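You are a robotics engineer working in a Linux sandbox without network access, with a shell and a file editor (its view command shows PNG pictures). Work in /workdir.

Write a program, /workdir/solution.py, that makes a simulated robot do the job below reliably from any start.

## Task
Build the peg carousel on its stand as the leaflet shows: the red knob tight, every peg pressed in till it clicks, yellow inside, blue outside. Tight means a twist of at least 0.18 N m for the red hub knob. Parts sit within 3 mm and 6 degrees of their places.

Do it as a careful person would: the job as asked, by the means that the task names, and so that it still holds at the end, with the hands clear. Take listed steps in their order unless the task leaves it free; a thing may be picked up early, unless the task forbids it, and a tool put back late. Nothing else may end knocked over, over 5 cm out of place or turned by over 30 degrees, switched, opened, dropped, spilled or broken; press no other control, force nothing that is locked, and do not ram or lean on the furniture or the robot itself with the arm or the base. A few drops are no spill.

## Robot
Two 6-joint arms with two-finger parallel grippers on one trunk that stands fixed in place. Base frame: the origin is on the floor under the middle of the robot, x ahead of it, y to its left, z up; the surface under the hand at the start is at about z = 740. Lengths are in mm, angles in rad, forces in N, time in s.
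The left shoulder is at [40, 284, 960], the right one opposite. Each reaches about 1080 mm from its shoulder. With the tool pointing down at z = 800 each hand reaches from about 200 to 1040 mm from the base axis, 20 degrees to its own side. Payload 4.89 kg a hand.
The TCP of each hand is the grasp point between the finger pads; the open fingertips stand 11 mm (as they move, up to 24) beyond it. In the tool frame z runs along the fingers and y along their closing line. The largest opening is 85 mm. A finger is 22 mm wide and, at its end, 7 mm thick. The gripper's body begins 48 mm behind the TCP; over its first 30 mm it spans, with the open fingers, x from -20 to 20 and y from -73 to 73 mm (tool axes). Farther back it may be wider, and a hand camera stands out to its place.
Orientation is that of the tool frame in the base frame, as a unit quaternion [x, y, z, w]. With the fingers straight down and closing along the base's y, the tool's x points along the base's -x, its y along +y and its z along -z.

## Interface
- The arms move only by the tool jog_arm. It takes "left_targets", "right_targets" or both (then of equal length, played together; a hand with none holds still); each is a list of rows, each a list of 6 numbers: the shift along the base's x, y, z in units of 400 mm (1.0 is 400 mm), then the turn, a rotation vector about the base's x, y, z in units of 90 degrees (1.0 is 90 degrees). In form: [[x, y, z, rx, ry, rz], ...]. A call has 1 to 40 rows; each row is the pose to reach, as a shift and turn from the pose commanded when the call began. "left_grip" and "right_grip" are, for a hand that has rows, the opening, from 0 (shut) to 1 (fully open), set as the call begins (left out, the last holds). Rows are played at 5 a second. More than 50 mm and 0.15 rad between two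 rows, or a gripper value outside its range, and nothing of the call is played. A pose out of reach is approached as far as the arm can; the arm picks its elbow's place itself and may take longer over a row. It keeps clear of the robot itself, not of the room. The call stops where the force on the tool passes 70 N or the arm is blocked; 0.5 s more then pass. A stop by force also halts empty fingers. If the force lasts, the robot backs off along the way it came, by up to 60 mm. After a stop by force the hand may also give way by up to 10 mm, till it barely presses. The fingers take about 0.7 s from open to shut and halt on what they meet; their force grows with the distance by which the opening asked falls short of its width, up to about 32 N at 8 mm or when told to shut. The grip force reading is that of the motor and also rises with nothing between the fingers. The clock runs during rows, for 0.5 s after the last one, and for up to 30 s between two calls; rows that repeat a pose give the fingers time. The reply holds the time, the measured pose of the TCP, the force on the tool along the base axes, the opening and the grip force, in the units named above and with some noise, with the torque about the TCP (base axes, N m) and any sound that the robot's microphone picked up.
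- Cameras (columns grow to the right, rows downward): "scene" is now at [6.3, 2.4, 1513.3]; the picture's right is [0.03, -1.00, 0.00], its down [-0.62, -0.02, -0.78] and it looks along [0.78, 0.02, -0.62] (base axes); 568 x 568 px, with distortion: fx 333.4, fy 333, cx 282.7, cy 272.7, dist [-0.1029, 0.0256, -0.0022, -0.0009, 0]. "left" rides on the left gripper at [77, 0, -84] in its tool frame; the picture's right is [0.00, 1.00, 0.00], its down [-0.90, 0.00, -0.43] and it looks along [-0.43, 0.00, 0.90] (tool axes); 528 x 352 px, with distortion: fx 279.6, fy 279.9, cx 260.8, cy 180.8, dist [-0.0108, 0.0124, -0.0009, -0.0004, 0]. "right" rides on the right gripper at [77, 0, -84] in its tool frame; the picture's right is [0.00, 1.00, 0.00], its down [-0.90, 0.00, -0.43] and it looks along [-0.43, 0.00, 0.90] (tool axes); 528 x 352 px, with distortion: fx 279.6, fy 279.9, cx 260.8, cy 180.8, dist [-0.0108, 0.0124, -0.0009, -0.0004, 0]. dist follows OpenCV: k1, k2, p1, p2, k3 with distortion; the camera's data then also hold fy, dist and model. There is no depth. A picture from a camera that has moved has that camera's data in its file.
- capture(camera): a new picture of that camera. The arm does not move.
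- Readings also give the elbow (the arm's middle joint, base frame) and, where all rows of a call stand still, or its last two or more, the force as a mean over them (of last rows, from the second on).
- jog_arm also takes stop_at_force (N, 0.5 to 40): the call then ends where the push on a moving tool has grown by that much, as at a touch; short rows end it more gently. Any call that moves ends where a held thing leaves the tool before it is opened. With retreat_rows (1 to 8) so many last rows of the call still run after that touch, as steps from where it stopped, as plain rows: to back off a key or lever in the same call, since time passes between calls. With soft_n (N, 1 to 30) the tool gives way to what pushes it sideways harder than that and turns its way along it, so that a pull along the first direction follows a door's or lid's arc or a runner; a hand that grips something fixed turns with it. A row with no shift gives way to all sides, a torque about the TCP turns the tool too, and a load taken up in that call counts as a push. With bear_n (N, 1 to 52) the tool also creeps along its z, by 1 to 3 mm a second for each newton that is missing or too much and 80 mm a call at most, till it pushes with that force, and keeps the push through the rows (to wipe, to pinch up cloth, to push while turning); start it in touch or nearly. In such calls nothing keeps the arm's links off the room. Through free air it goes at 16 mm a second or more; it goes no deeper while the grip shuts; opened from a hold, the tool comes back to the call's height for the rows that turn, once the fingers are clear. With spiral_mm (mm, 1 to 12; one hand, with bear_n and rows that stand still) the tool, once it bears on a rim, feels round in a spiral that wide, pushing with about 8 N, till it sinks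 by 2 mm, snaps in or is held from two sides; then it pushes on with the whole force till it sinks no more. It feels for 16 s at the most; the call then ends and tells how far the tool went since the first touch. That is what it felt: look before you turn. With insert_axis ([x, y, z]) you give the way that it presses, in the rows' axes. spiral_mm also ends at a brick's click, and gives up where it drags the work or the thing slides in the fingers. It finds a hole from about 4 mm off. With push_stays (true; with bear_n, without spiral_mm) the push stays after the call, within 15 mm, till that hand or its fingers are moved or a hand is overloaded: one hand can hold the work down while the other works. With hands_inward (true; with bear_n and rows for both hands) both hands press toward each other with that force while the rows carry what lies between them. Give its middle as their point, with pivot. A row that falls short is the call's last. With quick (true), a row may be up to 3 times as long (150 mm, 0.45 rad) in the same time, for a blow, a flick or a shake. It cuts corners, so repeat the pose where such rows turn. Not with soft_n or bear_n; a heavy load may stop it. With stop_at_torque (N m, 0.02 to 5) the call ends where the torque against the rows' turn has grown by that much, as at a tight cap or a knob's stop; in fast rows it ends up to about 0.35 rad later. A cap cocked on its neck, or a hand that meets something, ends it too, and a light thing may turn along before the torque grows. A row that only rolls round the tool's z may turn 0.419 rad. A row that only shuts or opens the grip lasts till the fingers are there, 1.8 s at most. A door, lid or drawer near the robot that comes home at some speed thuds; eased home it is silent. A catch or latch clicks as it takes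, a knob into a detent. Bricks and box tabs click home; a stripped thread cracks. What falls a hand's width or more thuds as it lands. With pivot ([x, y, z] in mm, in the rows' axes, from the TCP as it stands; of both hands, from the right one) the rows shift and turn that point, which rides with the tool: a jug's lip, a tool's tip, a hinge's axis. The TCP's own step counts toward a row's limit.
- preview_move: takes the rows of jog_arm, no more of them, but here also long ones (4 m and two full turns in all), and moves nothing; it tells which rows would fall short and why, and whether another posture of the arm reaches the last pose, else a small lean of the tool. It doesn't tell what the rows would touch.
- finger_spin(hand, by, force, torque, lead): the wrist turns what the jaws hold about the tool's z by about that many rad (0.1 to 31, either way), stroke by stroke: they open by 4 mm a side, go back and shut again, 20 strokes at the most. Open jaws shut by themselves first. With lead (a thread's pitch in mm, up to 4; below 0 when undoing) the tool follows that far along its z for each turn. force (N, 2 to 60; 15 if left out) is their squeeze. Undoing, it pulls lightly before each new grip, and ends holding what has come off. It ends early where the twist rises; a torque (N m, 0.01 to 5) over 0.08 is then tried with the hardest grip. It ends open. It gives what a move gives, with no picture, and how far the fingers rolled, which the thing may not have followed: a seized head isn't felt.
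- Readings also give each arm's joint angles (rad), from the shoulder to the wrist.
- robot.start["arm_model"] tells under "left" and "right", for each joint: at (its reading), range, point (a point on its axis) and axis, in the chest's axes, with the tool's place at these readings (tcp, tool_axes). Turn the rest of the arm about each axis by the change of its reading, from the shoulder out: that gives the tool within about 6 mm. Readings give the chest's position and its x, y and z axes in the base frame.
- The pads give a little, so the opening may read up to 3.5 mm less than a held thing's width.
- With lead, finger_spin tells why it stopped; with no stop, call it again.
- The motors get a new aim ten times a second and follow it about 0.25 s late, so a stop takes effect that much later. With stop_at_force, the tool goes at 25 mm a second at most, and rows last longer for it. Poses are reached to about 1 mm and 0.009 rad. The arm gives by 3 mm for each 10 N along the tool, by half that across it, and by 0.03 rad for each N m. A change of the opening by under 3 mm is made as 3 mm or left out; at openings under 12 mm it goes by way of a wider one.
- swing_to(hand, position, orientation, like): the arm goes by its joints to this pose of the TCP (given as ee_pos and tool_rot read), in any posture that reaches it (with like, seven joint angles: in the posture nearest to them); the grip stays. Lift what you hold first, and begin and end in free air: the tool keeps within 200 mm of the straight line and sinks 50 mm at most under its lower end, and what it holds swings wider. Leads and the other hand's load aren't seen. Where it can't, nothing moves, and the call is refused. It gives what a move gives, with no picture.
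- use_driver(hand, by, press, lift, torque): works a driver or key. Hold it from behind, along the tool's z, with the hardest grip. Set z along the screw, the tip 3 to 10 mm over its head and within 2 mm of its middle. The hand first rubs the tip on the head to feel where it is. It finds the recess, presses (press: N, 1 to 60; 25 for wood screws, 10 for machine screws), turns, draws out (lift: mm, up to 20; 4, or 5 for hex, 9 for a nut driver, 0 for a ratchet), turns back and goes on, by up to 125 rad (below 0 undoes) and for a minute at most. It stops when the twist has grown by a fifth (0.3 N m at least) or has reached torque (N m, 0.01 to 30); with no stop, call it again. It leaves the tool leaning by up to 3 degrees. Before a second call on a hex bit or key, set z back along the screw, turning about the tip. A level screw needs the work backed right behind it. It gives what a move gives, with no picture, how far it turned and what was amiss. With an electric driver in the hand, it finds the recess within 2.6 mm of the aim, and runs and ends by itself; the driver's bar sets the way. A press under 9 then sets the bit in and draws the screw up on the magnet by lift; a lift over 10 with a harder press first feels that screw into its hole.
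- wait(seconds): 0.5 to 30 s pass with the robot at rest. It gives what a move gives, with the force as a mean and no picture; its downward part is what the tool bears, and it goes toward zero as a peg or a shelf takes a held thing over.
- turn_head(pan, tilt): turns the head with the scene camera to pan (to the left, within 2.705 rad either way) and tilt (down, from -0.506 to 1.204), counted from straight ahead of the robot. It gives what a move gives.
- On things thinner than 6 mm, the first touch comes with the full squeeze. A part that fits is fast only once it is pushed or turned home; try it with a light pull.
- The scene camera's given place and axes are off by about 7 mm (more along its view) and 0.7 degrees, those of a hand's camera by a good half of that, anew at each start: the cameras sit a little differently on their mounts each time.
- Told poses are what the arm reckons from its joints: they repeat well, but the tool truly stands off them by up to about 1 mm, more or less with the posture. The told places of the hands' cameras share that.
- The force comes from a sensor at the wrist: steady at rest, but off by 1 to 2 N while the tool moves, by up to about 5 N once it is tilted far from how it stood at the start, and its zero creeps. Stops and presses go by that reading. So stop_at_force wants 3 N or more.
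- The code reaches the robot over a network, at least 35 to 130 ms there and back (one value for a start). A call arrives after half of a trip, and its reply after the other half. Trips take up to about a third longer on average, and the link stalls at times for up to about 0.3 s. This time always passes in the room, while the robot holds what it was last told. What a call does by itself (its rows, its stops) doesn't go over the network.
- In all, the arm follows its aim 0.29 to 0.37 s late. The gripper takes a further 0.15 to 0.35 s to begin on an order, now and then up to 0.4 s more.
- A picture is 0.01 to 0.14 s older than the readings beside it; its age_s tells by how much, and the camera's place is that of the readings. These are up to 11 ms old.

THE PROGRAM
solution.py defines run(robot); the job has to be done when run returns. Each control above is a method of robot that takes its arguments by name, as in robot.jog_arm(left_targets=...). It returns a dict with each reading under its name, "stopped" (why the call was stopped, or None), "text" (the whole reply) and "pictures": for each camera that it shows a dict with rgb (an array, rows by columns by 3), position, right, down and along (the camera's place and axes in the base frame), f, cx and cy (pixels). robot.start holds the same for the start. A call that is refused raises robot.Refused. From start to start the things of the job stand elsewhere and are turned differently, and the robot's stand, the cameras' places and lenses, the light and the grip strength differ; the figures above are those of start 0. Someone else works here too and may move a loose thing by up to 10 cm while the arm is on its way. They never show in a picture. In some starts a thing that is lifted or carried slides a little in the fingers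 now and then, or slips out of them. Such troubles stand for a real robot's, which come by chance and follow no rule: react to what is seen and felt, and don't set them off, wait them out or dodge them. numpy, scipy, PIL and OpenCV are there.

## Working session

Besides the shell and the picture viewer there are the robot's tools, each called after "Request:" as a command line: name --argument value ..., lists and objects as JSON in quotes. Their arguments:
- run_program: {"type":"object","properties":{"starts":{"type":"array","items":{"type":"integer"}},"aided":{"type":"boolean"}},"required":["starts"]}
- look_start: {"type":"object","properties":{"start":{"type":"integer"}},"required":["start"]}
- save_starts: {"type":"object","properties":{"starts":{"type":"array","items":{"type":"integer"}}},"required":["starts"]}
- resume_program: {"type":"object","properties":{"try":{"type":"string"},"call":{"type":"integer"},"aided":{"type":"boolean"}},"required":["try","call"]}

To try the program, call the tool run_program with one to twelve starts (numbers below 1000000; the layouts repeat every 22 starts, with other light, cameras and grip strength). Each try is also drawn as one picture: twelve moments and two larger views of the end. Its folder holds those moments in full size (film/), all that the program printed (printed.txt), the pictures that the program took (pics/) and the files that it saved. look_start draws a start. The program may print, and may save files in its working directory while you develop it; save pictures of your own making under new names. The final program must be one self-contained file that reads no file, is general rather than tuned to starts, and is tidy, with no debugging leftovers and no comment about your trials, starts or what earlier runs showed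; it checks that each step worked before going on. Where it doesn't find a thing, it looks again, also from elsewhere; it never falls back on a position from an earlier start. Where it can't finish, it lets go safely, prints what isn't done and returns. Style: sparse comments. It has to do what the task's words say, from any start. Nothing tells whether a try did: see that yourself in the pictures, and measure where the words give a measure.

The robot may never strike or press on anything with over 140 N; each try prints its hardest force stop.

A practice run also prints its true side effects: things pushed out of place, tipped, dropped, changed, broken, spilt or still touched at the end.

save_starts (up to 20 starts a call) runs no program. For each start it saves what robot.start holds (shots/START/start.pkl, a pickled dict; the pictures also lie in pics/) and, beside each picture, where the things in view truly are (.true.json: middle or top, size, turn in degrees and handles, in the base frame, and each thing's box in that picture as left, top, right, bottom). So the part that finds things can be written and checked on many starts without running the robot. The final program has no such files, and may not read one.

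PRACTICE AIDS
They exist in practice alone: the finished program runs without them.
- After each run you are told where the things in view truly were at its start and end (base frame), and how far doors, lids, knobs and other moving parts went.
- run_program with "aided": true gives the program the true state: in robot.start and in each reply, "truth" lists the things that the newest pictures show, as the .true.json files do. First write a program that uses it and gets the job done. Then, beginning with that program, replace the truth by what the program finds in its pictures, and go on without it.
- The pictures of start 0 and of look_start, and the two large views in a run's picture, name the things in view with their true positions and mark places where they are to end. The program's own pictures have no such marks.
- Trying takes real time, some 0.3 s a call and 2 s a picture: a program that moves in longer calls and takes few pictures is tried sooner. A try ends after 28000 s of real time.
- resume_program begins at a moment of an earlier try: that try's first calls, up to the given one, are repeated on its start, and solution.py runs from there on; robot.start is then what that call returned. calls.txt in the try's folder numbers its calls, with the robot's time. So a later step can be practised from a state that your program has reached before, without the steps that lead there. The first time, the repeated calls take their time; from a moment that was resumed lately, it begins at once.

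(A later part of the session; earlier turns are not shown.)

```bash
cd /workdir && cat src/60_steps.py; cat dev/mk.sh dev/trace.py dev/go.py dev/ev.sh
```

```text
SEATS = {
    ("arm", "white"): [pose @ flat(PIN_CIRCLE, 0, ARM_SEAT) for pose in turned_round(np.eye(4), 6)],
    ("disc", "teal"): turned_round(flat(0, 0, DISC_SEAT), 16),
    ("knob", "red"): turned_round(flat(0, 0, KNOB_SEAT), 16),
    **{("peg", colour): turned_round(flat(x, 0, SOCKET_HEIGHT - STEM), 2) for colour, x in SOCKETS.items()},
}
KNOB_TORQUE, KNOB_PITCH = 0.3, 1.25
HARDEST_PRESS = 50.0


class Job(Worker):
    def persist(self, step, *arguments):
        setback = None
        for _ in range(7):
            try:
                if setback and self.bench:
                    self.recover(setback.thing)
                return step(*arguments)
            except Setback as latest:
                setback = latest
        raise setback

    def fetch(self, sort, goals):
        """Grips a loose part so that it can be taken to one of these poses, moving it first if need be."""
        bench, planner, upright = self.bench, self.planner, sort[0] == "knob"

        def rank(way):
            # What lies on top goes first, and so do pegs that the growing carousel would hem in.
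            distance = min(np.linalg.norm(way.part.middle - bench.stand.middle), 270)
            return way.cost - 10 * way.part.middle[2] + (distance if way.part.kind == "peg" else 0)

        for _ in range(8):
            parts = sorted(bench.loose(*sort), key=lambda part: np.linalg.norm(part.middle[:2]))
            if any(self.shift(planner.righting(part)) for part in parts if part.rest):
                continue
            standing = [part for part in parts if not part.rest]
            ways = [planner.carry(part, [g for g in goals if has_entered(part, g)] or goals, upright) for part in standing]
            if any(ways):
                way = min(filter(None, ways), key=rank)
                self.pick(way)
                return way
            if not any(self.shift(planner.stopover(part, goals, upright)) for part in standing):
                if not any(map(self.drag, parts)):
                    break
        raise Setback(f"no {sort[1]} {sort[0]} can be found and reached", next(iter(bench.loose(*sort)), None))

    def fit_part(self, sort):
        bench, kind = self.bench, sort[0]
        vacant = [(base, seat) for base in (bench.fitted("arm") if kind == "peg" else [bench.stand]) for seat in SEATS[sort]
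                  if all(gap_between(base.pose @ seat, part.pose)[0] > 10 for part in bench.fitted(kind))]
        goals = [base.pose @ seat for base, seat in vacant]
        way = self.fetch(sort, goals)
        hand, part = way.hand, way.part
        base, seat = next(place for place, goal in zip(vacant, goals) if goal is way.goal)
        if not has_entered(part, way.goal):
            self.lift(hand)
            self.travel(hand, hand.over(way.goal, LIFT[kind]))
            view = hand.look()
            self.check_grip(hand, view)
            self.refit_stand([view])
            if kind == "peg":
                self.refit_arm([view], base)
            self.slip_on(hand, base.pose @ seat)
        if kind == "peg":
            self.click_in(hand, base, seat)
        elif kind == "knob":
            self.tighten(hand, base.pose @ seat)
        else:
            self.leave(hand, base.pose @ seat)
        part.pose, part.fitted_to = base.pose @ seat, base

    def leave(self, hand, goal):
        """Lets the held part go, and sees that it stays at its goal."""
        part = hand.held
        self.let_go(hand)
        part.pose = goal
        pose, share = self.bench.fit([hand.look()], part, (2, 2, 0, 0, 0, 0.03), yaws=(0, -3, 3))
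        if share < 0.5 or gap_between(pose, goal)[0] > 2.8:
            raise Setback(f"the {part.name} does not sit in its place", part)

    def tighten(self, hand, seat):
        knob, hand.held = hand.held, None
        height = knob.pose[2, 3] - seat[2, 3]
        for _ in range(9):
            hand.spin(12.5, torque=KNOB_TORQUE, lead=KNOB_PITCH)
            tight = "torque asked" in hand.stopped
            knob.pose = shifted(seat, max(height - 2, 0) * UP)
            knob.pose, share = self.bench.fit([hand.look()], knob, (0.2, 0.2, 5, 0, 0, 0), (8, 5, 3, 2))
            height = knob.pose[2, 3] - seat[2, 3]
            if share < 0.3:
                raise Setback("the red knob has come off its post", knob)
            if tight and height < 2.5:
                hand.line(backed(hand.aim, "knob"), 12)
                return
            place = seat[:3, 3] + (max(height + 2, 4.5) + fingertip(WIDTH["knob"])) * UP
            hand.line(shifted(hand.aim, place - hand.aim[:3, 3]), opening=OPEN["knob"])
            if tight:
                # It binds before it is home: ease it off, and turn it on again.
                hand.spin(-1.5, lead=-KNOB_PITCH)
        raise Setback("the red knob does not get tight", knob)

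    @staticmethod
    def press(hand, lowest):
        """Presses down till it clicks, and tells whether it did."""
        clicks = hand.clicks
        for _ in range(14):
            if hand.clicks > clicks or hand.force[2] > HARDEST_PRESS or hand.pose[2, 3] < lowest:
                break
            hand.line(shifted(hand.aim, -2.5 * UP))
        if hand.clicks > clicks and hand.force[2] < 15:
            hand.line(shifted(hand.aim, -2.5 * UP))
        hand.ease()
        return hand.clicks > clicks

    def click_in(self, hand, arm, seat):
        peg = hand.held
        clicked = self.press(hand, hand.over(arm.pose @ seat, -5)[2, 3])
        if clicked:
            self.straighten(hand, arm, seat)
        self.let_go(hand)
        if not clicked:
            self.push_home(peg, arm.pose @ seat)

    def push_home(self, peg, goal):
        """Presses on a peg's top, where the grip alone could not make it click."""
        peg.pose = shifted(goal, 5 * UP)
        hand, home = next(self.planner.touches(peg, [apply(goal, (0, 0, PEG_HEIGHT))]), (None, None))
        if hand:
            self.make_way_for(hand)
            self.travel(hand, shifted(home, HOVER * UP), 0)
            touched = not hand.line(shifted(home, -3 * UP), stop_at_force=4)
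            is_home = touched and (self.press(hand, home[2, 3] - 3) or abs(hand.pose[2, 3] - home[2, 3]) < 1.8)
            hand.line(shifted(home, HOVER * UP), 10)
            if is_home:
                return
        raise Setback(f"the {peg.name} does not click", peg)

    def slot_of(self, arm):
        slots = self.bench.stand.pose @ np.array(SEATS["arm", "white"])
        return min(slots, key=lambda slot: gap_between(slot, arm.pose)[0])

    def refit_arm(self, views, arm):
        """Finds how an arm is turned within the play of its slot."""
        turned = wrap(yaw_of(arm.pose) - yaw_of(self.slot_of(arm))) / DEG
        pose, share = self.bench.fit(views, arm, (0.3, 0.3, 0, 0, 0, 0.03), yaws=(0, *(np.arange(-4, 5, 2) - turned)))
        if share > 0.6:
            self.bench.move(arm, pose)

    def straighten(self, hand, arm, seat):
        """Swings an arm to the middle of its slot by the held peg, which sits in it."""
        slot, peg = self.slot_of(arm), hand.held.pose
        shift = ((slot @ seat)[:3, 3] - peg[:3, 3]) @ slot[:3, 1] * slot[:3, 1]
        turn = wrap(yaw_of(slot) - yaw_of(peg), np.pi)
        hand.line(frame(peg[:3, 3] + shift, turn * UP) @ frame(-peg[:3, 3]) @ hand.pose, 3, stop_at_force=15)
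        self.bench.move(arm, slot)

    def inspect(self):
        """Looks the carousel over, sets crooked arms straight, and tells whether all was as it should be."""
        bench = self.bench
        views = self.look_round(bench.stand.middle, 280)
        self.refit_stand(views)
        for arm in bench.fitted("arm"):
            self.refit_arm(views, arm)
        for peg in bench.fitted("peg"):
            shown = [bench.shows(view, peg, peg.colour) for view in views if bench.in_view(view, peg) > 0.7]
            if len(shown) > 1 and max(shown) < 0.15:
                raise Setback(f"a {peg.name} has come out", peg)
        for peg in bench.fitted("peg", "blue"):
            arm = peg.fitted_to
            if gap_between(arm.pose, self.slot_of(arm))[1] > 1.0 * DEG and (way := self.planner.carry(peg, [peg.pose])):
                seat = inverse(arm.pose) @ peg.pose
                self.pick(way)
                self.straighten(way.hand, arm, seat)
                self.let_go(way.hand)
                peg.pose = arm.pose @ seat
                return False
        return True

    def undone(self):
        fitted = {sort: len(self.bench.fitted(*sort)) if self.bench else 0 for sort in STOCK}
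        return {sort: count - fitted[sort] for sort, count in STOCK.items() if fitted[sort] < count}

    def build(self):
        self.persist(self.get_bearings)
        for _ in range(5):
            for sort, count in self.undone().items():
                if sort[0] == "peg":
                    self.persist(self.inspect)
                for _ in range(count):
                    self.persist(self.fit_part, sort)
            if self.persist(self.inspect) and not self.undone():
                return

    def stand_clear(self):
        if self.bench:
            self.free_hands()
            for hand in self.hands:
                self.park(hand)


def run(robot):
    job = Job(robot)
    for step in (job.build, job.stand_clear):
        try:
            step()
        except Setback as setback:
            print(f"Stopped: {setback}.")
    undone = [f"{count} {colour} {kind}" for (kind, colour), count in job.undone().items()]
    print("Not fitted: " + ", ".join(undone) if undone else "The carousel is built.")
#!/bin/bash
# usage: mk.sh [extra dev files]
cd /workdir; cat src/[0-9]*.py "$@" > solution.py; python3 -m py_compile solution.py && wc -l solution.py; rm -rf __pycache__


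import pickle,time,traceback
np.set_printoptions(precision=2,suppress=True,linewidth=220)
_LOG=open('log.txt','w',buffering=1); _VIEWS=[]; _ST={'t':0,'n':0}
def log(*a): print('%4d %6.1f'%(_ST['n'],_ST['t']),*a,file=_LOG)
def P6(T): return '%s rpy%s'%(T[:3,3],Rotation.from_matrix(T[:3,:3]).as_euler('xyz',degrees=True).round(1))
class Spy:
    def __init__(s,r): s._r=r; s.start=r.start; s.Refused=r.Refused
    def __getattr__(s,name):
        f=getattr(s._r,name)
        def call(**k):
            _ST['n']+=1
            try: r=f(**k)
            except s.Refused as e: log('REFUSED',name,e); raise
            if name=='capture': return r
            _ST['t']=r.get('t',_ST['t']); side=k.get('hand') or ('left' if 'left_targets' in k else 'right')
            keys=tuple(x+':' for x in r); extra=[l for l in r['text'].split('\n') if l and not l.startswith(('t:','left_','right_','chest','head pan','truth','left joints allow','right joints allow'))]
            log('   ',name[:4],side[0],len(k.get(side+'_targets',())),{a:(round(b,2) if isinstance(b,float) else b) for a,b in k.items() if 'targets' not in a and a!='hand'} or '','p',r[side+'_ee_pos'],'F',r[side+'_wrist_force'],'o',r[side+'_opening'],' | '.join(extra).replace('the force on the tool changed by as much as was asked; the commanded pose now lies on the row\'s line, as far along as the tool got','FORCE'))
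            _ST['r']=r
            return r
        return call
def _wrap(owner,name,before=None,after=None):
    f=owner[name] if isinstance(owner,dict) else getattr(owner,name,None)
    if f is None: return
    def g(*a,**k):
        if before: log(name,before(*a,**k))
        t=time.process_time()
        try: r=f(*a,**k)
        except Setback as e: log('SETBACK in',name,e); raise
        if after: log('  ',name,after(r,*a,**k),'(%.1fs)'%(time.process_time()-t) if time.process_time()-t>0.5 else '')
        return r
    if isinstance(owner,dict): owner[name]=g
    else: setattr(owner,name,g)
def _look(v,h):
    _VIEWS.append(dict(n=_ST['n'],side=h.side,tool=h.pose,opening=h.opening,mount=h.mount,gain=h.gain,held=h.held and (h.held.kind,h.held.colour,h.held.pose),things=[(t.kind,t.colour,t.pose,bool(t.fitted_to)) for t in _ST['w'].bench.things] if _ST.get('w') and _ST['w'].bench else []))
    pickle.dump(_VIEWS,open('views.pkl','wb')); return h.side
_wrap(Hand,'look',None,_look)
_wrap(globals(),'fit_pose',None,lambda r,m,pose,*a,**k:'share %.2f moved %s'%(r[1],P6(inverse(pose)@r[0])) if not _ST.get('quiet') else '')
_wrap(globals(),'calibrate',None,lambda r,*a:'mount %s stand %s share %.2f'%(r[0]*(1,1,1,57.3,57.3,57.3),r[1][:3,3],r[2]))
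_n=Bench.notice; _l=log
def _notice(s,*a,**k):
    global log
    log=lambda *a:None
    try: r=_n(s,*a,**k)
    finally: log=_l
    log('   notice loose',{k:len(s.loose(k)) for k in('arm','disc','knob','peg')}); return r
Bench.notice=_notice
_wrap(Worker,'__init__',lambda s,*a:_ST.update(w=s))
_wrap(Worker,'pick',lambda s,w:'%s %s rest %d %s lean %.0f'%(w.hand.side,w.part.name,w.part.rest,P6(w.part.pose),np.arcsin((w.part.pose@w.grasp)[2,0])/-DEG))
_wrap(Worker,'set_down',lambda s,h,spot,*a,**k:P6(spot))
_wrap(Worker,'slip_on',lambda s,h,spot,*a,**k:P6(spot))
def _quiet(name,after):
    f=getattr(Bench,name)
    def g(s,*a,**k):
        global log
        old=log; log=lambda *a:None; p0=getattr(a[1],'pose',None)
        try: r=f(s,*a,**k)
        finally: log=old
        log('  ',name,after(r,s,p0,*a,**k)); return r
    setattr(Bench,name,g)
_quiet('fit',lambda r,s,p0,v,t,*a,**k:'%s share %.2f moved %s'%(t.kind,r[1],P6(inverse(p0)@r[0])))
_quiet('spot_stray',lambda r,*a:r is not None and P6(r))
_quiet('notice_stray',lambda r,s,*a:'missing %s last %s rest %d %s'%(s.missing(),s.things[-1].name,s.things[-1].rest,P6(s.things[-1].pose)))
_STATES={}
def snap(w):
    B=w.bench; T=B.things
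    _STATES[_ST['n']]=dict(things=[(t.kind,t.pose,t.colour,T.index(t.fitted_to) if t.fitted_to in T else None) for t in T],grid=B.grid[160,160],facing=B.facing,bare=np.packbits(B.bare>0.7),hands=[(h.mount,h.gain,h.aim) for h in w.hands])
    pickle.dump(_STATES,open('states.pkl','wb')); return '====='
def restore(w,d):
    T=[Thing(*t[:3]) for t in d['things']]
    for t,e in zip(T,d['things']): t.fitted_to=None if e[3] is None else T[e[3]]
    w.bench=B=Bench(frame(d['grid'])); B.stand=T[0]; B.things=T; B.facing=d['facing']; B.bare[:]=np.unpackbits(d['bare'])[:B.bare.size].reshape(B.bare.shape); w.planner=Planner(B,w.hands)
    for h,e in zip(w.hands,d['hands']): h.mount,h.gain,h.aim=e
def revive(robot,run,n):
    w=Job(Spy(robot)); _ST['n']=n; restore(w,pickle.load(open(f'/workdir/runs/{run}/states.pkl','rb'))[n]); return w
for _name in ('drag','recover','tighten','inspect','check_grip','leave','push_home','put_away','straighten','search'): _wrap(Job,_name,lambda *a,**k:'')
_lw=Worker.lower
def _lower(*a,**k): r=_lw(*a,**k); log('   lower HEIGHT %.1f'%r); return r
Worker.lower=staticmethod(_lower)
_wrap(Job,'fit_part',lambda s,sort:'%s %s'%(sort,snap(s)))
_wrap(Job,'inspect',None,lambda r,s:'ARMS %s'%np.array([wrap(yaw_of(a.pose)-yaw_of(s.slot_of(a)))/DEG for a in s.bench.fitted('arm')]).round(1))
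_run=run
def run(robot):
    t=time.process_time(); _run(Spy(robot)); log('cpu %.0f'%(time.process_time()-t))
#!/bin/bash
# notable events of runs
for d in "$@"; do echo "== $d"; grep -nE "SETBACK in (fit_part|inspect|recover)|stray|ARMS|push_home|put_away|drag|REFUSED|leant|heard: [^s]|left the|slid|slip|spiral|stopped|cpu|touch" $d/log.txt | grep -vE "FORCE$|torque asked" | cut -c1-${W:-230}; done
```

```bash
cd /workdir && cat src/47_plan.py; cat dev/go.py; ls runs | tail -20
```

```text
WIDTH = {"arm": 12.0, "disc": 31.0, "knob": 31.5, "peg": 12.0}
OPEN = {"arm": 20.0, "disc": 44.0, "knob": 45.0, "peg": 24.0}
STANDOFF = {"arm": 30.0, "disc": 34.0, "knob": 30.0, "peg": 42.0}
LIFT = {"arm": 22.0, "disc": 36.0, "knob": 22.0, "peg": 19.0}
HANDLES = {"arm": [(18, 0, 12), (114, 0, 12)], "disc": circle(36, 3, n=8), "knob": [(0, 0, KNOB_HEIGHT)],
           "block": box_points((-52, 0, 52), (-30, 30), (BLOCK_HEIGHT,))}
Way = namedtuple("Way", "cost part hand grasp goal")
HOVER = 18.0
SHUT = gripper_balls(0)
LEANS = np.arange(-55, 51, 5) * DEG
# How a fallen part is put down to bring it nearer to upright. An arm, let go past its balance, tips the rest of the way.
RIGHTED = {("arm", 1): laid("arm", 15, 39), ("arm", 2): laid("arm", 15, -39), ("arm", 3): laid("arm", 17, 129),
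           ("knob", 1): RESTS["knob"][0], ("knob", 2): RESTS["knob"][1],
           ("peg", 1): RESTS["peg"][0], ("peg", 2): RESTS["peg"][0]}


def pinch(yaw, lean, lowest, level, width):
    """A tool pose with the fingers down to lowest, and their pads centred on the z axis at level."""
    sin, cos, height = abs(np.sin(lean)), np.cos(lean), level - lowest
    back = -11 * cos - height * sin / cos
    front = min(-11 * cos + height * cos / max(sin, 1e-6), back + 22 / cos)
    tips = (-np.sign(lean) * (back + front) / 2, 0, lowest + 11 * sin)
    return flat(0, 0, 0, yaw) @ tool_pose(tips, 0, lean) @ flat(0, 0, -fingertip(width))


@cache
def grasps(kind, rest):
    """Tool poses in the frame of a part that rests in this way, and what speaks against each."""
    found, all_round = [], kind in ("disc", "knob") and not rest
    for lean, yaw in itertools.product(LEANS, np.arange(0, 2, 1 / 16 if all_round else 1) * np.pi):
        if all_round:
            found.append((pinch(yaw, lean, 5, 12, 31), 0))
        elif kind == "knob":
            head = apply(RESTS[kind][rest], MIDDLES[kind])
            found.append((tool_pose(head, yaw, lean) @ flat(0, 0, 2 - fingertip(31)), 0))
            found.append((pinch(yaw, lean, 2, 9, 31), 10))
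        elif kind == "arm":
            grasp = pinch(yaw, lean, 9.5, 14, 12) if rest else pinch(yaw, lean, 2.5, 11, 12)
            found += [(flat(x, 0, 0) @ grasp, 2 * yaw + extra) for x, extra in ((-26, 0), (32, 30), (-43, 30))]
        elif rest:
            found += [(flat(x, 0, 0) @ pinch(yaw, lean, 2, 11, 12), abs(x - 16)) for x in (16, 26, 0, -14)]
        else:
            found += [(pinch(yaw, lean, lowest, lowest + 14, 12), lowest - 44) for lowest in (44, 55)]
    return inverse(RESTS[kind][rest]) @ np.array([pose for pose, _ in found]), np.array([cost for _, cost in found])


def backed(T, kind):
    """Where the open fingers stand before they slide over a thing."""
    along = T[..., :3, 2]
    return shifted(T, along * STANDOFF[kind] / np.minimum(along[..., 2:], -0.6))


def cheapest(cost):
    return np.unravel_index(cost.argmin(), cost.shape) if np.isfinite(cost).any() else None


class Reach:
    """What it costs each hand to hold a part with each grasp at each of some poses."""

    def __init__(self, planner, part, poses, upright=False, among=slice(None)):
        self.hands, kind = planner.hands, part.kind
        self.grasps, cost = (values[among] for values in grasps(kind, part.rest))
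        self.tools = np.array(poses)[:, None] @ self.grasps
        self.stages = np.array([self.tools, backed(self.tools, kind), shifted(self.tools, LIFT[kind] * UP)])
        lean = np.arccos(np.minimum(-self.tools[..., 2, 2], 1)) / DEG
        self.cost = np.array([cost + lean + self.strain(hand) for hand in self.hands])
        self.cost[:, lean > (1 if upright else 62)] = np.inf
        self.obstacles = [planner.obstacles(hand, [part], parked=True) for hand in self.hands]
        self.balls, self.checked = gripper_balls(OPEN[kind]), set()

    def strain(self, hand):
        q = hand.kin.joints(self.tools)
        within = hand.kin.reaches(self.stages, 0.05).all(0)
        strain = 30 * np.maximum(0.6 - q[..., 2], 0) + 4 * np.maximum(abs(q[..., 5]) - 1.6, 0) + abs(q[..., 5])
        return np.where(within, strain, np.inf)

    def confirm(self, h, p, g):
        """Whether an entry stands as it is; one that is cramped gets dearer."""
        if (h, p, g) in self.checked:
            return True
        self.checked.add((h, p, g))
        room = np.inf
        for T in self.stages[:, p, g]:
            if room > 0:
                room = min(room, self.hands[h].room(T, self.balls, self.obstacles[h]))
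        if room < 1.5:
            self.cost[h, p, g] += 25 if room > 0 else np.inf
        return room >= 1.5

    def least(self):
        while (best := cheapest(self.cost)) and not self.confirm(*best):
            pass
        return self.cost.min()

    def best_grasps(self, count=10):
        best = set()
        for h, cost in enumerate(self.cost):
            order = np.argwhere(np.isfinite(cost))[np.argsort(cost[np.isfinite(cost)])]
            found = set()
            for p, g in order:
                if len(found) < count and g not in found and (self.confirm(h, p, g) or np.isfinite(cost[p, g])):
                    found.add(g)
            best |= found
        return best


class Planner:
    def __init__(self, bench, hands):
        self.bench, self.hands = bench, hands

    @staticmethod
    def parked(hand):
        return tool_pose((400, 560 if hand.side == "left" else -560, 1100), 0)

    def obstacles(self, hand, without=(), parked=False):
        other = self.hands[self.hands[0] is hand]
        pose = self.parked(other) if parked else other.pose
        things = [t for t in self.bench.things + self.bench.doubted if t not in without and t is not hand.held]
        return Obstacles(things, np.vstack([carried(pose, other.load()), other.links(pose)]))

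    def route(self, hand, goal, opening=None):
        """Rows to a pose that keep clear of everything, or None. The room asked for grows away from both ends."""
        kin, balls, obstacles = hand.kin, hand.load(), self.obstacles(hand)
        if opening is not None:
            balls = np.vstack([balls, gripper_balls(opening)])
        ends = [(T, min(hand.room(T, balls, obstacles), 6) - 2) for T in (hand.aim, goal)]

        def clear(stops, margin):
            for a, b in zip(stops, stops[1:]):
                for T in kin.sweep(a, b, 0.5):
                    needed = min(room + margin / 180 * np.dot(gap_between(T, end), (1, 100)) for end, room in ends)
                    if hand.room(T, balls, obstacles) < min(needed, margin):
                        return False
            return True

        def way_up(T, level, margin):
            away = unit((T[:3, 3] - self.bench.stand.middle) * (1, 1, 0))
            for shift in (None, -50 * T[:3, 2], 40 * away + 15 * UP, 90 * away + 15 * UP):
                stops = [T] if shift is None else [T, shifted(T, shift)]
                stops += [kin.raised(stops[-1], level)] if level > stops[-1][2, 3] else []
                if kin.reaches(np.array(stops))[1:].all() and clear(stops, margin):
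                    return stops
            return None

        for margin, height in itertools.product((22, 10), (0, 150, 200, 260, 330, 400)):
            up, down = (way_up(T, TABLE + height, margin) for T in (hand.aim, goal))
            if up and down and clear([up[-1], down[-1]], margin):
                stops = up + down[::-1]
                return np.concatenate([kin.sweep(a, b, margin / 22) for a, b in zip(stops, stops[1:])] + [[goal]])
        return None

    def viewpoints(self, hand, point, distance, yaw=0.0, lean=0.0, aside=0.0, firm=1.0):
        """Tool poses that show a point, the best first. yaw counts from the line out of the shoulder."""
        out = np.arctan2(*(point - hand.kin.shoulder)[1::-1])
        poses, costs = [], []
        for y, l in itertools.product(np.arange(-165, 166, 15) * DEG, np.arange(-60, 61, 10) * DEG):
            centred = tool_pose(point, out + y, l)
            for tilt, farther in itertools.product((0, -0.2, 0.25), (0, 50, 110)):
                ray = unit(CAMERA_AXIS + (tilt, aside, 0))
                poses.append(shifted(centred, -centred[:3, :3] @ (CAMERA_PLACE + (distance + farther) * ray)))
                slant = np.arccos(-centred[2, :3] @ ray)
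                costs.append(slant ** 2 + firm * (abs(y - yaw) + abs(l - lean)) + abs(tilt) + farther / 200)
        poses = np.array(poses)[np.argsort(costs)]
        balls, obstacles = gripper_balls(85), self.obstacles(hand)
        poses = poses[hand.kin.reaches(poses, 0.08) & (poses[:, 2, 3] > TABLE + 160)]
        return (T for T in poses if hand.room(T, balls, obstacles) > 24)

    def uncluttered(self, part, poses):
        clutter = Obstacles([t for kind in RESTS for t in self.bench.loose(kind) if t is not part])
        return [pose for pose in poses if clutter.room(carried(pose, BALLS[part.kind]), 1, -np.inf) > 0]

    def carry(self, part, goals, upright=False):
        """The best way to take a part to one of these poses, or None."""
        goals = self.uncluttered(part, goals)
        if not goals:
            return None
        here, there = Reach(self, part, [part.pose]), Reach(self, part, goals, upright)
        while best := cheapest(here.cost + there.cost):
            h, p, g = best
            if here.confirm(h, 0, g) and there.confirm(h, p, g):
                return Way(here.cost[h, 0, g] + there.cost[best], part, self.hands[h], here.grasps[g], goals[p])
        return None

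    def stopover(self, part, goals, upright=False):
        """Like carry, but to a resting place from which another grasp gets it to a goal."""
        goals = self.uncluttered(part, goals)
        taking = goals and Reach(self, part, [part.pose]).best_grasps()
        giving = taking and Reach(self, part, goals, upright).best_grasps()
        spots = giving and self.resting_places(part, RESTS[part.kind][part.rest])
        if not spots:
            return None
        among = sorted(taking | giving)
        here, between = Reach(self, part, [part.pose], among=among), Reach(self, part, spots, among=among)
        there = Reach(self, part, goals, upright, among)
        while True:
            first, second = here.cost + between.cost, between.cost + 2 * there.cost.min(1, keepdims=True)
            total = first.min((0, 2)) + second.min((0, 2)) + np.arange(len(spots)) * 10 / len(spots)
            if not np.isfinite(total).any():
                return None
            s = total.argmin()
            (h, g), (h2, g2) = cheapest(first[:, s]), cheapest(second[:, s])
            if (here.confirm(h, 0, g) and there.confirm(h2, there.cost[h2, :, g2].argmin(), g2)
                    and between.confirm(h, s, g) and between.confirm(h2, s, g2)):
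                return Way(total[s], part, self.hands[h], here.grasps[g], spots[s])

    def righting(self, part):
        """The next move toward standing a fallen part up again, or None."""
        if (part.kind, part.rest) not in RIGHTED:
            return None
        goals = self.resting_places(part, RIGHTED[part.kind, part.rest], 60.0)[:300]
        return self.carry(part, goals) or self.stopover(part, goals)

    def resting_places(self, part, rest, spacing=35.0):
        """Free holes of the block for an upright peg, else free spots on the table, the nearest first."""
        bench = self.bench
        if rest is RESTS["peg"][0]:
            holes = [hole for hole in bench.holes() if not bench.peg_in(hole)]
            return self.uncluttered(part, [pose for hole in holes for pose in turned_round(hole, 8)])
        points = level_grid(bench.stand.middle, 480, spacing, TABLE).reshape(-1, 3)
        points = points[bench.on_bare_table(points, 30) & (np.linalg.norm(points[:, :2], axis=1) < 900)]
        points = points[np.argsort(np.linalg.norm(points - part.middle, axis=1))]
        if not len(points):
            return []
        turns = 12 if part.kind == "arm" or part.rest else 4
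        poses = np.array([pose @ rest for point in points for pose in turned_round(frame(point), turns)])
        balls, obstacles = BALLS[part.kind], Obstacles([t for t in bench.things if t is not part])
        spread = np.einsum("pij,bj->pbi", poses[:, :3, :3], balls[:, :3]) + poses[:, None, :3, 3]
        poses = poses[bench.on_bare_table(spread, 26).all(1)]
        return [pose for pose in poses if obstacles.room(carried(pose, balls), 35, -np.inf) >= 35]

    def touches(self, thing, points):
        """Hands, and poses in which their shut fingertips touch a thing from above at one of these points."""
        options = []
        for hand, point in itertools.product(self.hands, points):
            out = np.arctan2(*(point - hand.kin.shoulder)[1::-1])
            angles = list(itertools.product(np.arange(-165, 166, 15) * DEG, LEANS))
            poses = np.array([shifted(pinch(out + yaw, lean, 0, 0.01, 0), point) for yaw, lean in angles])
            within = hand.kin.reaches(poses, 0.05) & hand.kin.reaches(shifted(poses, HOVER * UP), 0.05)
            options += [(abs(lean) + abs(np.sin(yaw)) / 3 + abs(yaw) / 20, hand, pose)
                        for (yaw, lean), pose, ok in zip(angles, poses, within) if ok]
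        obstacles = {hand: self.obstacles(hand, [thing], parked=True) for hand in self.hands}
        options.sort(key=lambda option: option[0])
        return ((hand, pose) for _, hand, pose in options if hand.room(pose, SHUT, obstacles[hand]) > 2)

    def drag(self, part):
        """What to draw over the table to get at a part, with which hand, from which pose and how far, or None."""
        bench = self.bench
        thing = next((block for block in bench.all("block") if part in bench.riders(block)), part)
        if thing.middle[2] > TABLE + 20:
            return None
        moving, home = [thing, *bench.riders(thing)], thing.pose
        others, balls = Obstacles([t for t in bench.things if t not in moving]), carried(home, BALLS[thing.kind])
        needed = min(others.room(balls, 5, -np.inf), 4) - 1

        def prospect(pull):
            bench.move(thing, shifted(home, pull))
            cost = Reach(self, part, [part.pose]).least()
            distance = min(np.linalg.norm(part.middle - hand.kin.shoulder) for hand in self.hands)
            bench.move(thing, home)
            return min(cost, 200) + distance / 5

        pulls = [pull for length in ((75, 40) if thing is part else (22,)) for pull in circle(length, 0, n=12)
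                 if all(others.room(balls + np.r_[k / 5 * pull, 0], 5, -np.inf) > needed for k in range(1, 6))]
        top = thing.middle + (thing.middle[2] - TABLE) * UP
        touches = list(itertools.islice(self.touches(thing, [top] if thing.rest else apply(home, HANDLES[thing.kind])), 40))
        for pull, (hand, start) in itertools.product(sorted(pulls, key=prospect), touches):
            path, obstacles = straight(start, shifted(start, pull), 12), self.obstacles(hand, moving, parked=True)
            if hand.kin.reaches(shifted(path, HOVER * UP)).all() and all(hand.room(T, SHUT, obstacles) > 2 for T in path):
                return thing, hand, start, pull
        return None
_run=run
def run(robot):
    t=time.process_time(); _run(Spy(robot)); log('cpu %.0f'%(time.process_time()-t))
006_start18
006_start19
006_start2
006_start3
006_start5
006_start7
006_start8
006_start9
007_start19
008_start19
009_start19
010_start0
010_start19
011_start1
011_start12
011_start16
011_start3
011_start5
011_start8
012_start12
```

Request:
run_program --starts '[3,5,7]'

```text
start 3: the program ran to its end; ended at 968 s after 510 calls; force stops 0; side effects: none; picture: runs/013_start3/film.png
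truly, at the start (base frame, mm): carousel arm middle [675.0, 180.0, 748.0], turned -128.0 degrees; carousel arm middle [776.0, 236.0, 748.0], turned -100.0 degrees; carousel arm middle [830.0, 253.0, 748.0], turned -90.0 degrees; carousel arm middle [874.0, 259.0, 748.0], turned -94.0 degrees; carousel arm middle [920.0, 307.0, 748.0], turned -96.0 degrees; carousel arm middle [1041.0, 225.0, 748.0], turned -102.0 degrees; locking disc middle [970.0, -241.0, 748.0], turned -107.0 degrees; red hub knob middle [1000.0, -347.0, 749.0], turned -115.0 degrees; yellow swivel peg middle [645.0, -264.0, 784.0], turned -55.0 degrees; yellow swivel peg middle [784.0, -357.0, 784.0], turned -55.0 degrees; yellow swivel peg middle [774.0, -238.0, 784.0], turned -55.0 degrees; yellow swivel peg middle [705.0, -349.0, 784.0], turned -55.0 degrees; yellow swivel peg middle [695.0, -230.0, 784.0], turned -55.0 degrees; yellow swivel peg middle [833.0, -323.0, 784.0], turned -55.0 degrees; blue swivel peg middle [724.0, -272.0, 784.0], turned -55.0 degrees; blue swivel peg middle [675.0, -307.0, 784.0], turned -55.0 degrees
truly, at the end (base frame, mm): carousel arm middle [819.0, -118.0, 837.0], turned -92.0 degrees; carousel arm middle [746.0, 25.0, 837.0], turned 147.0 degrees; carousel arm middle [828.0, 68.0, 837.0], turned 88.0 degrees; carousel arm middle [741.0, -67.0, 837.0], turned -152.0 degrees; carousel arm middle [907.0, 16.0, 837.0], turned 27.0 degrees; carousel arm middle [900.0, -77.0, 837.0], turned -34.0 degrees; locking disc middle [824.0, -25.0, 853.0], turned -99.0 degrees; red hub knob middle [823.0, -25.0, 870.0], turned -108.0 degrees; yellow swivel peg middle [828.0, 70.0, 873.0], turned -93.0 degrees; yellow swivel peg middle [902.0, -78.0, 873.0],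 turned -33.0 degrees; yellow swivel peg middle [739.0, -68.0, 873.0], turned 26.0 degrees; yellow swivel peg middle [909.0, 17.0, 873.0], turned 26.0 degrees; yellow swivel peg middle [744.0, 26.0, 873.0], turned -33.0 degrees; yellow swivel peg middle [819.0, -120.0, 873.0], turned 87.0 degrees; blue swivel peg middle [952.0, -112.0, 873.0], turned -33.0 degrees; blue swivel peg middle [830.0, 130.0, 873.0], turned -93.0 degrees
The carousel is built.

start 5: the program ran to its end; ended at 1242 s after 626 calls; force stops 0; side effects: none; picture: runs/013_start5/film.png
truly, at the start (base frame, mm): carousel arm middle [594.0, 396.0, 748.0], turned -68.0 degrees; carousel arm middle [661.0, 415.0, 748.0], turned -58.0 degrees; carousel arm middle [719.0, 464.0, 748.0], turned -84.0 degrees; carousel arm middle [778.0, 469.0, 748.0], turned -79.0 degrees; carousel arm middle [924.0, 466.0, 748.0], turned -56.0 degrees; carousel arm middle [822.0, 533.0, 748.0], turned -60.0 degrees; locking disc middle [997.0, 14.0, 748.0], turned -75.0 degrees; red hub knob middle [1061.0, -83.0, 749.0], turned -69.0 degrees; yellow swivel peg middle [802.0, -71.0, 784.0], turned -102.0 degrees; yellow swivel peg middle [829.0, -236.0, 784.0], turned -102.0 degrees; yellow swivel peg middle [909.0, -146.0, 784.0], turned -102.0 degrees; yellow swivel peg middle [781.0, -172.0, 784.0], turned -102.0 degrees; yellow swivel peg middle [861.0, -83.0, 784.0], turned -102.0 degrees; yellow swivel peg middle [888.0, -248.0, 784.0], turned -102.0 degrees; blue swivel peg middle [850.0, -134.0, 784.0], turned -102.0 degrees; blue swivel peg middle [792.0, -122.0, 784.0], turned -102.0 degrees
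truly, at the end (base frame, mm): carousel arm middle [784.0, 273.0, 837.0], turned 103.0 degrees; carousel arm middle [873.0, 245.0, 837.0], turned 42.0 degrees; carousel arm middle [716.0, 209.0, 837.0], turned 163.0 degrees; carousel arm middle [737.0, 119.0, 837.0], turned -137.0 degrees; carousel arm middle [894.0, 155.0, 837.0], turned -17.0 degrees; carousel arm middle [826.0, 92.0, 837.0], turned -76.0 degrees; locking disc middle [805.0, 182.0, 853.0], turned -28.0 degrees; red hub knob middle [805.0, 182.0, 870.0], turned -50.0 degrees; yellow swivel peg middle [735.0, 117.0, 873.0], turned -138.0 degrees; yellow swivel peg middle [784.0, 275.0, 873.0], turned 103.0 degrees; yellow swivel peg middle [875.0, 247.0, 873.0], turned -136.0 degrees; yellow swivel peg middle [895.0, 154.0, 874.0], turned -17.0 degrees; yellow swivel peg middle [714.0, 210.0, 873.0], turned 162.0 degrees; yellow swivel peg middle [827.0, 90.0, 873.0], turned -76.0 degrees; blue swivel peg middle [918.0, 287.0, 873.0], turned 44.0 degrees; blue swivel peg middle [656.0, 227.0, 873.0], turned 163.0 degrees
The carousel is built.

start 7: the program ran to its end; ended at 1245 s after 630 calls; force stops 0; side effects: none; picture: runs/013_start7/film.png
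truly, at the start (base frame, mm): carousel arm middle [705.0, 321.0, 748.0], turned -77.0 degrees; carousel arm middle [757.0, 344.0, 748.0], turned -85.0 degrees; carousel arm middle [800.0, 295.0, 748.0], turned -89.0 degrees; carousel arm middle [848.0, 395.0, 748.0], turned -84.0 degrees; carousel arm middle [1004.0, 261.0, 748.0], turned -81.0 degrees; carousel arm middle [920.0, 412.0, 748.0], turned -77.0 degrees; locking disc middle [994.0, -163.0, 748.0], turned -76.0 degrees; red hub knob middle [955.0, -317.0, 749.0], turned -88.0 degrees; yellow swivel peg middle [688.0, -181.0, 784.0], turned -59.0 degrees; yellow swivel peg middle [821.0, -282.0, 784.0], turned -59.0 degrees; yellow swivel peg middle [817.0, -162.0, 784.0], turned -59.0 degrees; yellow swivel peg middle [742.0, -269.0, 784.0], turned -59.0 degrees; yellow swivel peg middle [739.0, -149.0, 784.0], turned -59.0 degrees; yellow swivel peg middle [872.0, -251.0, 784.0], turned -59.0 degrees; blue swivel peg middle [766.0, -194.0, 784.0], turned -59.0 degrees; blue swivel peg middle [715.0, -225.0, 784.0], turned -59.0 degrees
truly, at the end (base frame, mm): carousel arm middle [836.0, -32.0, 837.0], turned -86.0 degrees; carousel arm middle [752.0, 10.0, 837.0], turned -147.0 degrees; carousel arm middle [908.0, 112.0, 837.0], turned 34.0 degrees; carousel arm middle [748.0, 102.0, 837.0], turned 154.0 degrees; carousel arm middle [913.0, 18.0, 837.0], turned -27.0 degrees; carousel arm middle [825.0, 153.0, 837.0], turned 94.0 degrees; locking disc middle [830.0, 61.0, 853.0], turned -67.0 degrees; red hub knob middle [831.0, 61.0, 870.0], turned -70.0 degrees; yellow swivel peg middle [825.0, 155.0, 873.0], turned -87.0 degrees; yellow swivel peg middle [915.0, 17.0, 873.0], turned -28.0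 degrees; yellow swivel peg middle [751.0, 9.0, 873.0], turned 32.0 degrees; yellow swivel peg middle [910.0, 113.0, 873.0], turned 34.0 degrees; yellow swivel peg middle [746.0, 103.0, 873.0], turned -27.0 degrees; yellow swivel peg middle [836.0, -34.0, 873.0], turned 93.0 degrees; blue swivel peg middle [700.0, -24.0, 873.0], turned 33.0 degrees; blue swivel peg middle [821.0, 215.0, 873.0], turned -87.0 degrees
The carousel is built.
```

```bash
cd /workdir && dev/ev.sh runs/013_*; ls runs/013_start3
```

```text
== runs/013_start3
69:  49   87.9 slip_on [824.66  -2.34 828.75] rpy[ 0.   0.  87.1]
95:  64  112.5 slip_on [802.41 -37.63 828.75] rpy[   0.     0.  -152.9]
122:  80  139.4 slip_on [803.26 -13.39 828.75] rpy[  0.    0.  147.1]
150:  97  170.8 slip_on [822.73 -50.17 828.75] rpy[  0.    0.  -92.9]
179: 115  201.6 slip_on [845.14 -15.18 828.75] rpy[ 0.   0.  27.1]
189: 120  207.4 drag 
198: 126  222.0 drag 
223: 141  248.5 slip_on [843.92 -39.36 828.75] rpy[  0.    0.  -32.9]
251: 158  278.5 slip_on [823.98 -25.87 844.95] rpy[0.  0.  4.6]
295: 184  315.0 slip_on [823.91 -25.74 860.95] rpy[ 0.   0.  27.1]
330: 204  508.9    inspect ARMS [ 2.9  3.5  3.1  3.7  3.1 -0. ] (2.0s)
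350: 215  529.8 slip_on [741.87 -73.21 834.75] rpy[ 0.   0.  30.7]
383: 236  557.5 slip_on [743.52  25.81 834.75] rpy[  0.    0.  -32.4]
417: 259  588.1 slip_on [ 819.59 -120.15  834.75] rpy[ 0.   0.  87.6]
454: 285  628.4 slip_on [827.88  68.73 834.75] rpy[  0.    0.  -91.9]
488: 308  660.9 slip_on [901.6  -79.77 834.75] rpy[  0.    0.  -35.4]
523: 332  691.3 slip_on [907.87  19.71 834.75] rpy[ 0.   0.  28.8]
553: 351  714.7    inspect ARMS [ 0.7  1.   0.7  1.3  0.8 -2. ] (2.2s)
573: 362  735.9 slip_on [687.1  -98.51 834.75] rpy[ 0.   0.  28.3]
607: 385  765.4 slip_on [693.43  58.02 834.75] rpy[  0.    0.  -32.4]
641: 408  797.2 slip_on [ 816.59 -180.9   834.75] rpy[ 0.   0.  87.4]
676: 432  835.5 slip_on [831.08 128.31 834.75] rpy[  0.    0.  -92.4]
712: 457  870.7 slip_on [ 950.85 -114.41  834.75] rpy[  0.    0.  -35.2]
730: 471  884.7 drag 
757: 488  918.5 slip_on [961.33  46.12 834.75] rpy[   0.     0.  -152.1]
761: 491  938.0     jog_ r 2 {'bear_n': 6, 'spiral_mm': 3, 'insert_axis': [0, 0, -1]} p [957.9, 42.2, 910.1] F [0.5, 2.5, 4.2] o 12.1 the right tool went since the first touch: [2.8, -1.3, -3.3]
788: 508  959.6    inspect ARMS [ 0.4  0.6 -0.2 -0.1 -0.6 -1. ] (2.1s)
791: 510  967.5 cpu 25
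== runs/013_start5
70:  50   97.4 slip_on [827.99 174.25 828.82] rpy[  0.    0.  -16.8]
96:  65  120.6 slip_on [822.78 198.16 828.82] rpy[ 0.   0.  43.2]
123:  81  145.3 slip_on [811.01 158.11 828.82] rpy[  0.    0.  -76.8]
150:  97  171.3 slip_on [799.62 204.46 828.82] rpy[  0.    0.  103.2]
176: 112  197.2 slip_on [787.9  164.65 828.82] rpy[   0.     0.  -136.8]
203: 128  226.6 slip_on [782.2  188.78 828.82] rpy[  0.    0.  163.2]
230: 144  256.8 slip_on [805.42 181.3  845.02] rpy[ 0.   0.  50.7]
240: 149  263.0 drag 
288: 180  326.6 slip_on [805.4  181.48 861.02] rpy[ 0.   0.  28.2]
292: 183  336.1     jog_ l 2 {'bear_n': 6, 'spiral_mm': 3, 'insert_axis': [0, 0, -1]} p [803.8, 181.7, 897.6] F [1.2, 1.0, 0.7] o 32.5 the left tool went since the first touch: [-1.9, 1.2, 0.3] | stopped in row 2 (left hand): it s
325: 202  534.9    inspect ARMS [ 1.5 -0.4  2.9  3.4  3.4  4.4] (2.0s)
345: 213  559.1 slip_on [738.96 113.96 834.82] rpy[ 0.   0.  46.7]
381: 237  590.6 slip_on [713.36 208.31 834.82] rpy[  0.    0.  -15.7]
419: 263  633.1 slip_on [896.12 156.13 834.82] rpy[  0.    0.  164.4]
423: 266  653.0     jog_ l 2 {'bear_n': 6, 'spiral_mm': 3, 'insert_axis': [0, 0, -1]} p [897.8, 156.3, 909.9] F [1.0, -4.2, 6.3] o 11.9 the left tool went since the first touch: [3.1, 0.4, -1.9]
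452: 285  684.5 slip_on [829.89  90.37 834.82] rpy[  0.    0.  106.3]
487: 309  716.4 slip_on [877.79 243.16 834.82] rpy[ 0.   0.  39.1]
523: 335  752.3 slip_on [802.55 -70.34 746.  ] rpy[  0.    0.  -11.8]
548: 351  784.0 slip_on [783.05 274.66 834.82] rpy[  0.    0.  -76.6]
578: 370  806.8    inspect ARMS [-0.2 -1.3  1.   0.4  0.8  1.2] (2.1s)
592: 380  828.8     jog_ r 13  p [821.8, -83.7, 897.0] F [-0.9, -0.3, -0.4] o 0.0 stopped in row 7 (right hand): the held thing left the tool; the commanded pose is now the measured one
593: 380  828.8 SETBACK in fit_part the right hand was stopped on its way
616: 391  846.2 slip_on [692.84  75.23 834.82] rpy[ 0.   0.  43.6]
651: 415  877.6 slip_on [656.11 225.32 834.82] rpy[  0.   0. -16.]
684: 437  906.8 slip_on [842.37  31.74 834.82] rpy[  0.    0.  104.3]
721: 463  949.6 slip_on [954.11 138.31 834.82] rpy[  0.   0. 164.]
725: 466  969.5     jog_ l 2 {'bear_n': 6, 'spiral_mm': 3, 'insert_axis': [0, 0, -1]} p [948.9, 139.2, 913.2] F [-0.1, -0.2, 5.4] o 11.9 the left tool went since the first touch: [1.4, -0.4, -2.4]
762: 492 1014.3 slip_on [920.15 285.64 834.82] rpy[   0.     0.  -138.1]
797: 517 1051.9 slip_on [804.12 -68.96 746.  ] rpy[  0.    0.  -12.2]
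823: 534 1086.5 slip_on [768.15 333.17 834.82] rpy[  0.   0. -76.]
865: 561 1122.7    inspect ARMS [ 0.1 -0.5  0.4  1.   0.   1.5] (2.3s)
893: 576 1145.7    inspect ARMS [-0.4  0.   0.   0.6  0.2  0.7] (2.0s)
923: 593 1180.2    inspect ARMS [ 0.1 -0.   0.4  0.   0.8  1.3] (2.1s)
953: 610 1214.5    inspect ARMS [ 0.  -0.5  0.3  0.3  0.5  0. ] (2.5s)
981: 625 1236.8    inspect ARMS [-0.3  0.  -0.1 -0.2 -0.3  0.2] (2.3s)
983: 626 1242.0 cpu 34
== runs/013_start7
70:  50   90.3 slip_on [832.23  36.97 828.97] rpy[  0.    0.  -86.6]
97:  66  115.8 slip_on [829.    84.81 828.97] rpy[ 0.   0.  93.4]
124:  82  143.5 slip_on [850.7   74.2  828.97] rpy[ 0.   0.  33.4]
150:  97  166.5 slip_on [810.61  47.52 828.97] rpy[   0.     0.  -146.6]
171: 111  185.5     jog_ l 22  p [844.1, 418.7, 940.4] F [0.2, -0.3, -0.6] o 0.0 heard: thud | stopped in row 7 (left hand): the held thing left the tool; the commanded pose is now the measured one
172: 111  185.5 SETBACK in fit_part the left hand was stopped on its way
189: 121  200.3     jog_ l 22  p [856.3, 423.1, 922.6] F [-0.3, 0.2, -0.6] o 0.0 heard: thud | stopped in row 5 (left hand): the held thing left the tool; the commanded pose is now the measured one
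190: 121  200.3 SETBACK in fit_part the left hand was stopped on its way
196: 123  203.9    spot_stray [864.79 403.97 740.  ] rpy[ 0.  0. 55.]
206: 129  215.1    notice_stray missing [] last white arm rest 1 [908.15 457.15 749.2 ] rpy[  89.7    1.  -124.3]
244: 153  255.0     jog_ l 22  p [745.1, 412.8, 790.8] F [0.0, -0.5, -0.2] o 0.0 stopped in row 1 (left hand): the held thing left the tool; the commanded pose is now the measured one
245: 153  255.0 SETBACK in fit_part the left hand was stopped on its way
251: 155  257.3    spot_stray [775.36 410.83 740.  ] rpy[ 0.  0. 30.]
261: 161  268.8    notice_stray missing [] last white arm rest 1 [714.11 381.57 748.88] rpy[90.   0.9 31.5]
303: 185  307.3 slip_on [809.3   71.54 828.97] rpy[  0.    0.  153.4]
330: 200  333.9 slip_on [851.86  50.04 828.97] rpy[  0.    0.  -26.6]
334: 203  339.7     jog_ l 2 {'bear_n': 6, 'spiral_mm': 3, 'insert_axis': [0, 0, -1]} p [882.1, 34.8, 857.2] F [-1.1, 0.9, 0.2] o 11.9 the left tool went since the first touch: [-1.0, 0.2, -11.3] | stopped in row 2 (left hand): it
342: 207  343.9 SETBACK in fit_part the white arm does not sit in its place
348: 209  346.5    spot_stray [917.71  17.97 828.17] rpy[  0.   0. 155.]
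358: 215  356.8    notice_stray missing [] last white arm rest 0 [852.94  49.29 829.57] rpy[ -0.    0.3 -26. ]
393: 236  394.8 slip_on [830.64  61.6  845.17] rpy[ 0.   0.  18.4]
441: 265  443.9 slip_on [830.66  60.96 861.17] rpy[ 0.   0.  18.4]
476: 285  637.4    inspect ARMS [2.4 2.8 3.1 3.2 2.9 3.3] (1.9s)
498: 298  663.7 slip_on [753.54   6.2  834.97] rpy[ 0.   0.  36.5]
535: 324  703.3 slip_on [744.84 102.48 834.97] rpy[  0.    0.  -25.3]
570: 348  739.9 slip_on [836.76 -33.05 834.97] rpy[ 0.  0. 94.]
606: 373  779.2 slip_on [823.74 156.07 834.97] rpy[  0.    0.  -85.6]
640: 396  810.9 slip_on [910.05 113.21 834.97] rpy[ 0.  0. 33.]
675: 420  847.8 slip_on [915.66  20.09 834.97] rpy[  0.    0.  -25.8]
679: 423  860.5     jog_ r 2 {'bear_n': 6, 'spiral_mm': 3, 'insert_axis': [0, 0, -1]} p [911.8, 23.2, 912.3] F [0.6, 1.1, -0.4] o 11.9 the right tool went since the first touch: [2.2, 0.0, -1.7] | stopped in row 2 (right hand): it
711: 445  894.8    inspect ARMS [0.6 0.8 1.5 1.7 1.4 0.3] (2.2s)
732: 457  920.2 slip_on [702.74 -27.18 834.97] rpy[ 0.   0.  34.9]
764: 478  947.9 slip_on [690.71 127.25 834.97] rpy[  0.   0. -25.]
798: 501  980.0 slip_on [839.79 -93.9  834.97] rpy[ 0.   0.  93.5]
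835: 527 1020.5 slip_on [819.65 214.92 834.97] rpy[  0.    0.  -85.6]
839: 530 1031.7     jog_ l 2 {'bear_n': 6, 'spiral_mm': 3, 'insert_axis': [0, 0, -1]} p [818.3, 218.2, 911.6] F [1.9, 0.5, 0.3] o 11.9 the left tool went since the first touch: [-1.8, 2.8, -0.7] | stopped in row 2 (left hand): it 
872: 553 1063.3 slip_on [958.27 148.01 834.97] rpy[ 0.   0.  34.6]
876: 556 1082.9     jog_ l 2 {'bear_n': 6, 'spiral_mm': 3, 'insert_axis': [0, 0, -1]} p [951.8, 144.9, 910.5] F [-3.9, 1.4, 7.1] o 11.9 the left tool went since the first touch: [-1.1, 1.2, -3.6]
890: 567 1094.0 drag 
920: 586 1142.2 slip_on [969.87  -8.26 834.97] rpy[  0.    0.  153.7]
924: 589 1161.8     jog_ r 2 {'bear_n': 6, 'spiral_mm': 3, 'insert_axis': [0, 0, -1]} p [962.7, -4.0, 908.4] F [-1.7, -1.0, 4.3] o 11.9 the right tool went since the first touch: [1.4, 0.5, -1.5]
968: 619 1216.9    inspect ARMS [ 1.1  0.   0.1  0.9  1.3 -0.1] (2.4s)
986: 628 1236.3    inspect ARMS [ 0.3 -0.  -0.5 -0.   0.6 -0.9] (2.3s)
989: 630 1244.5 cpu 40
calls.txt
film
film.png
log.txt
pics
printed.txt
solution.py
states.pkl
views.pkl
```

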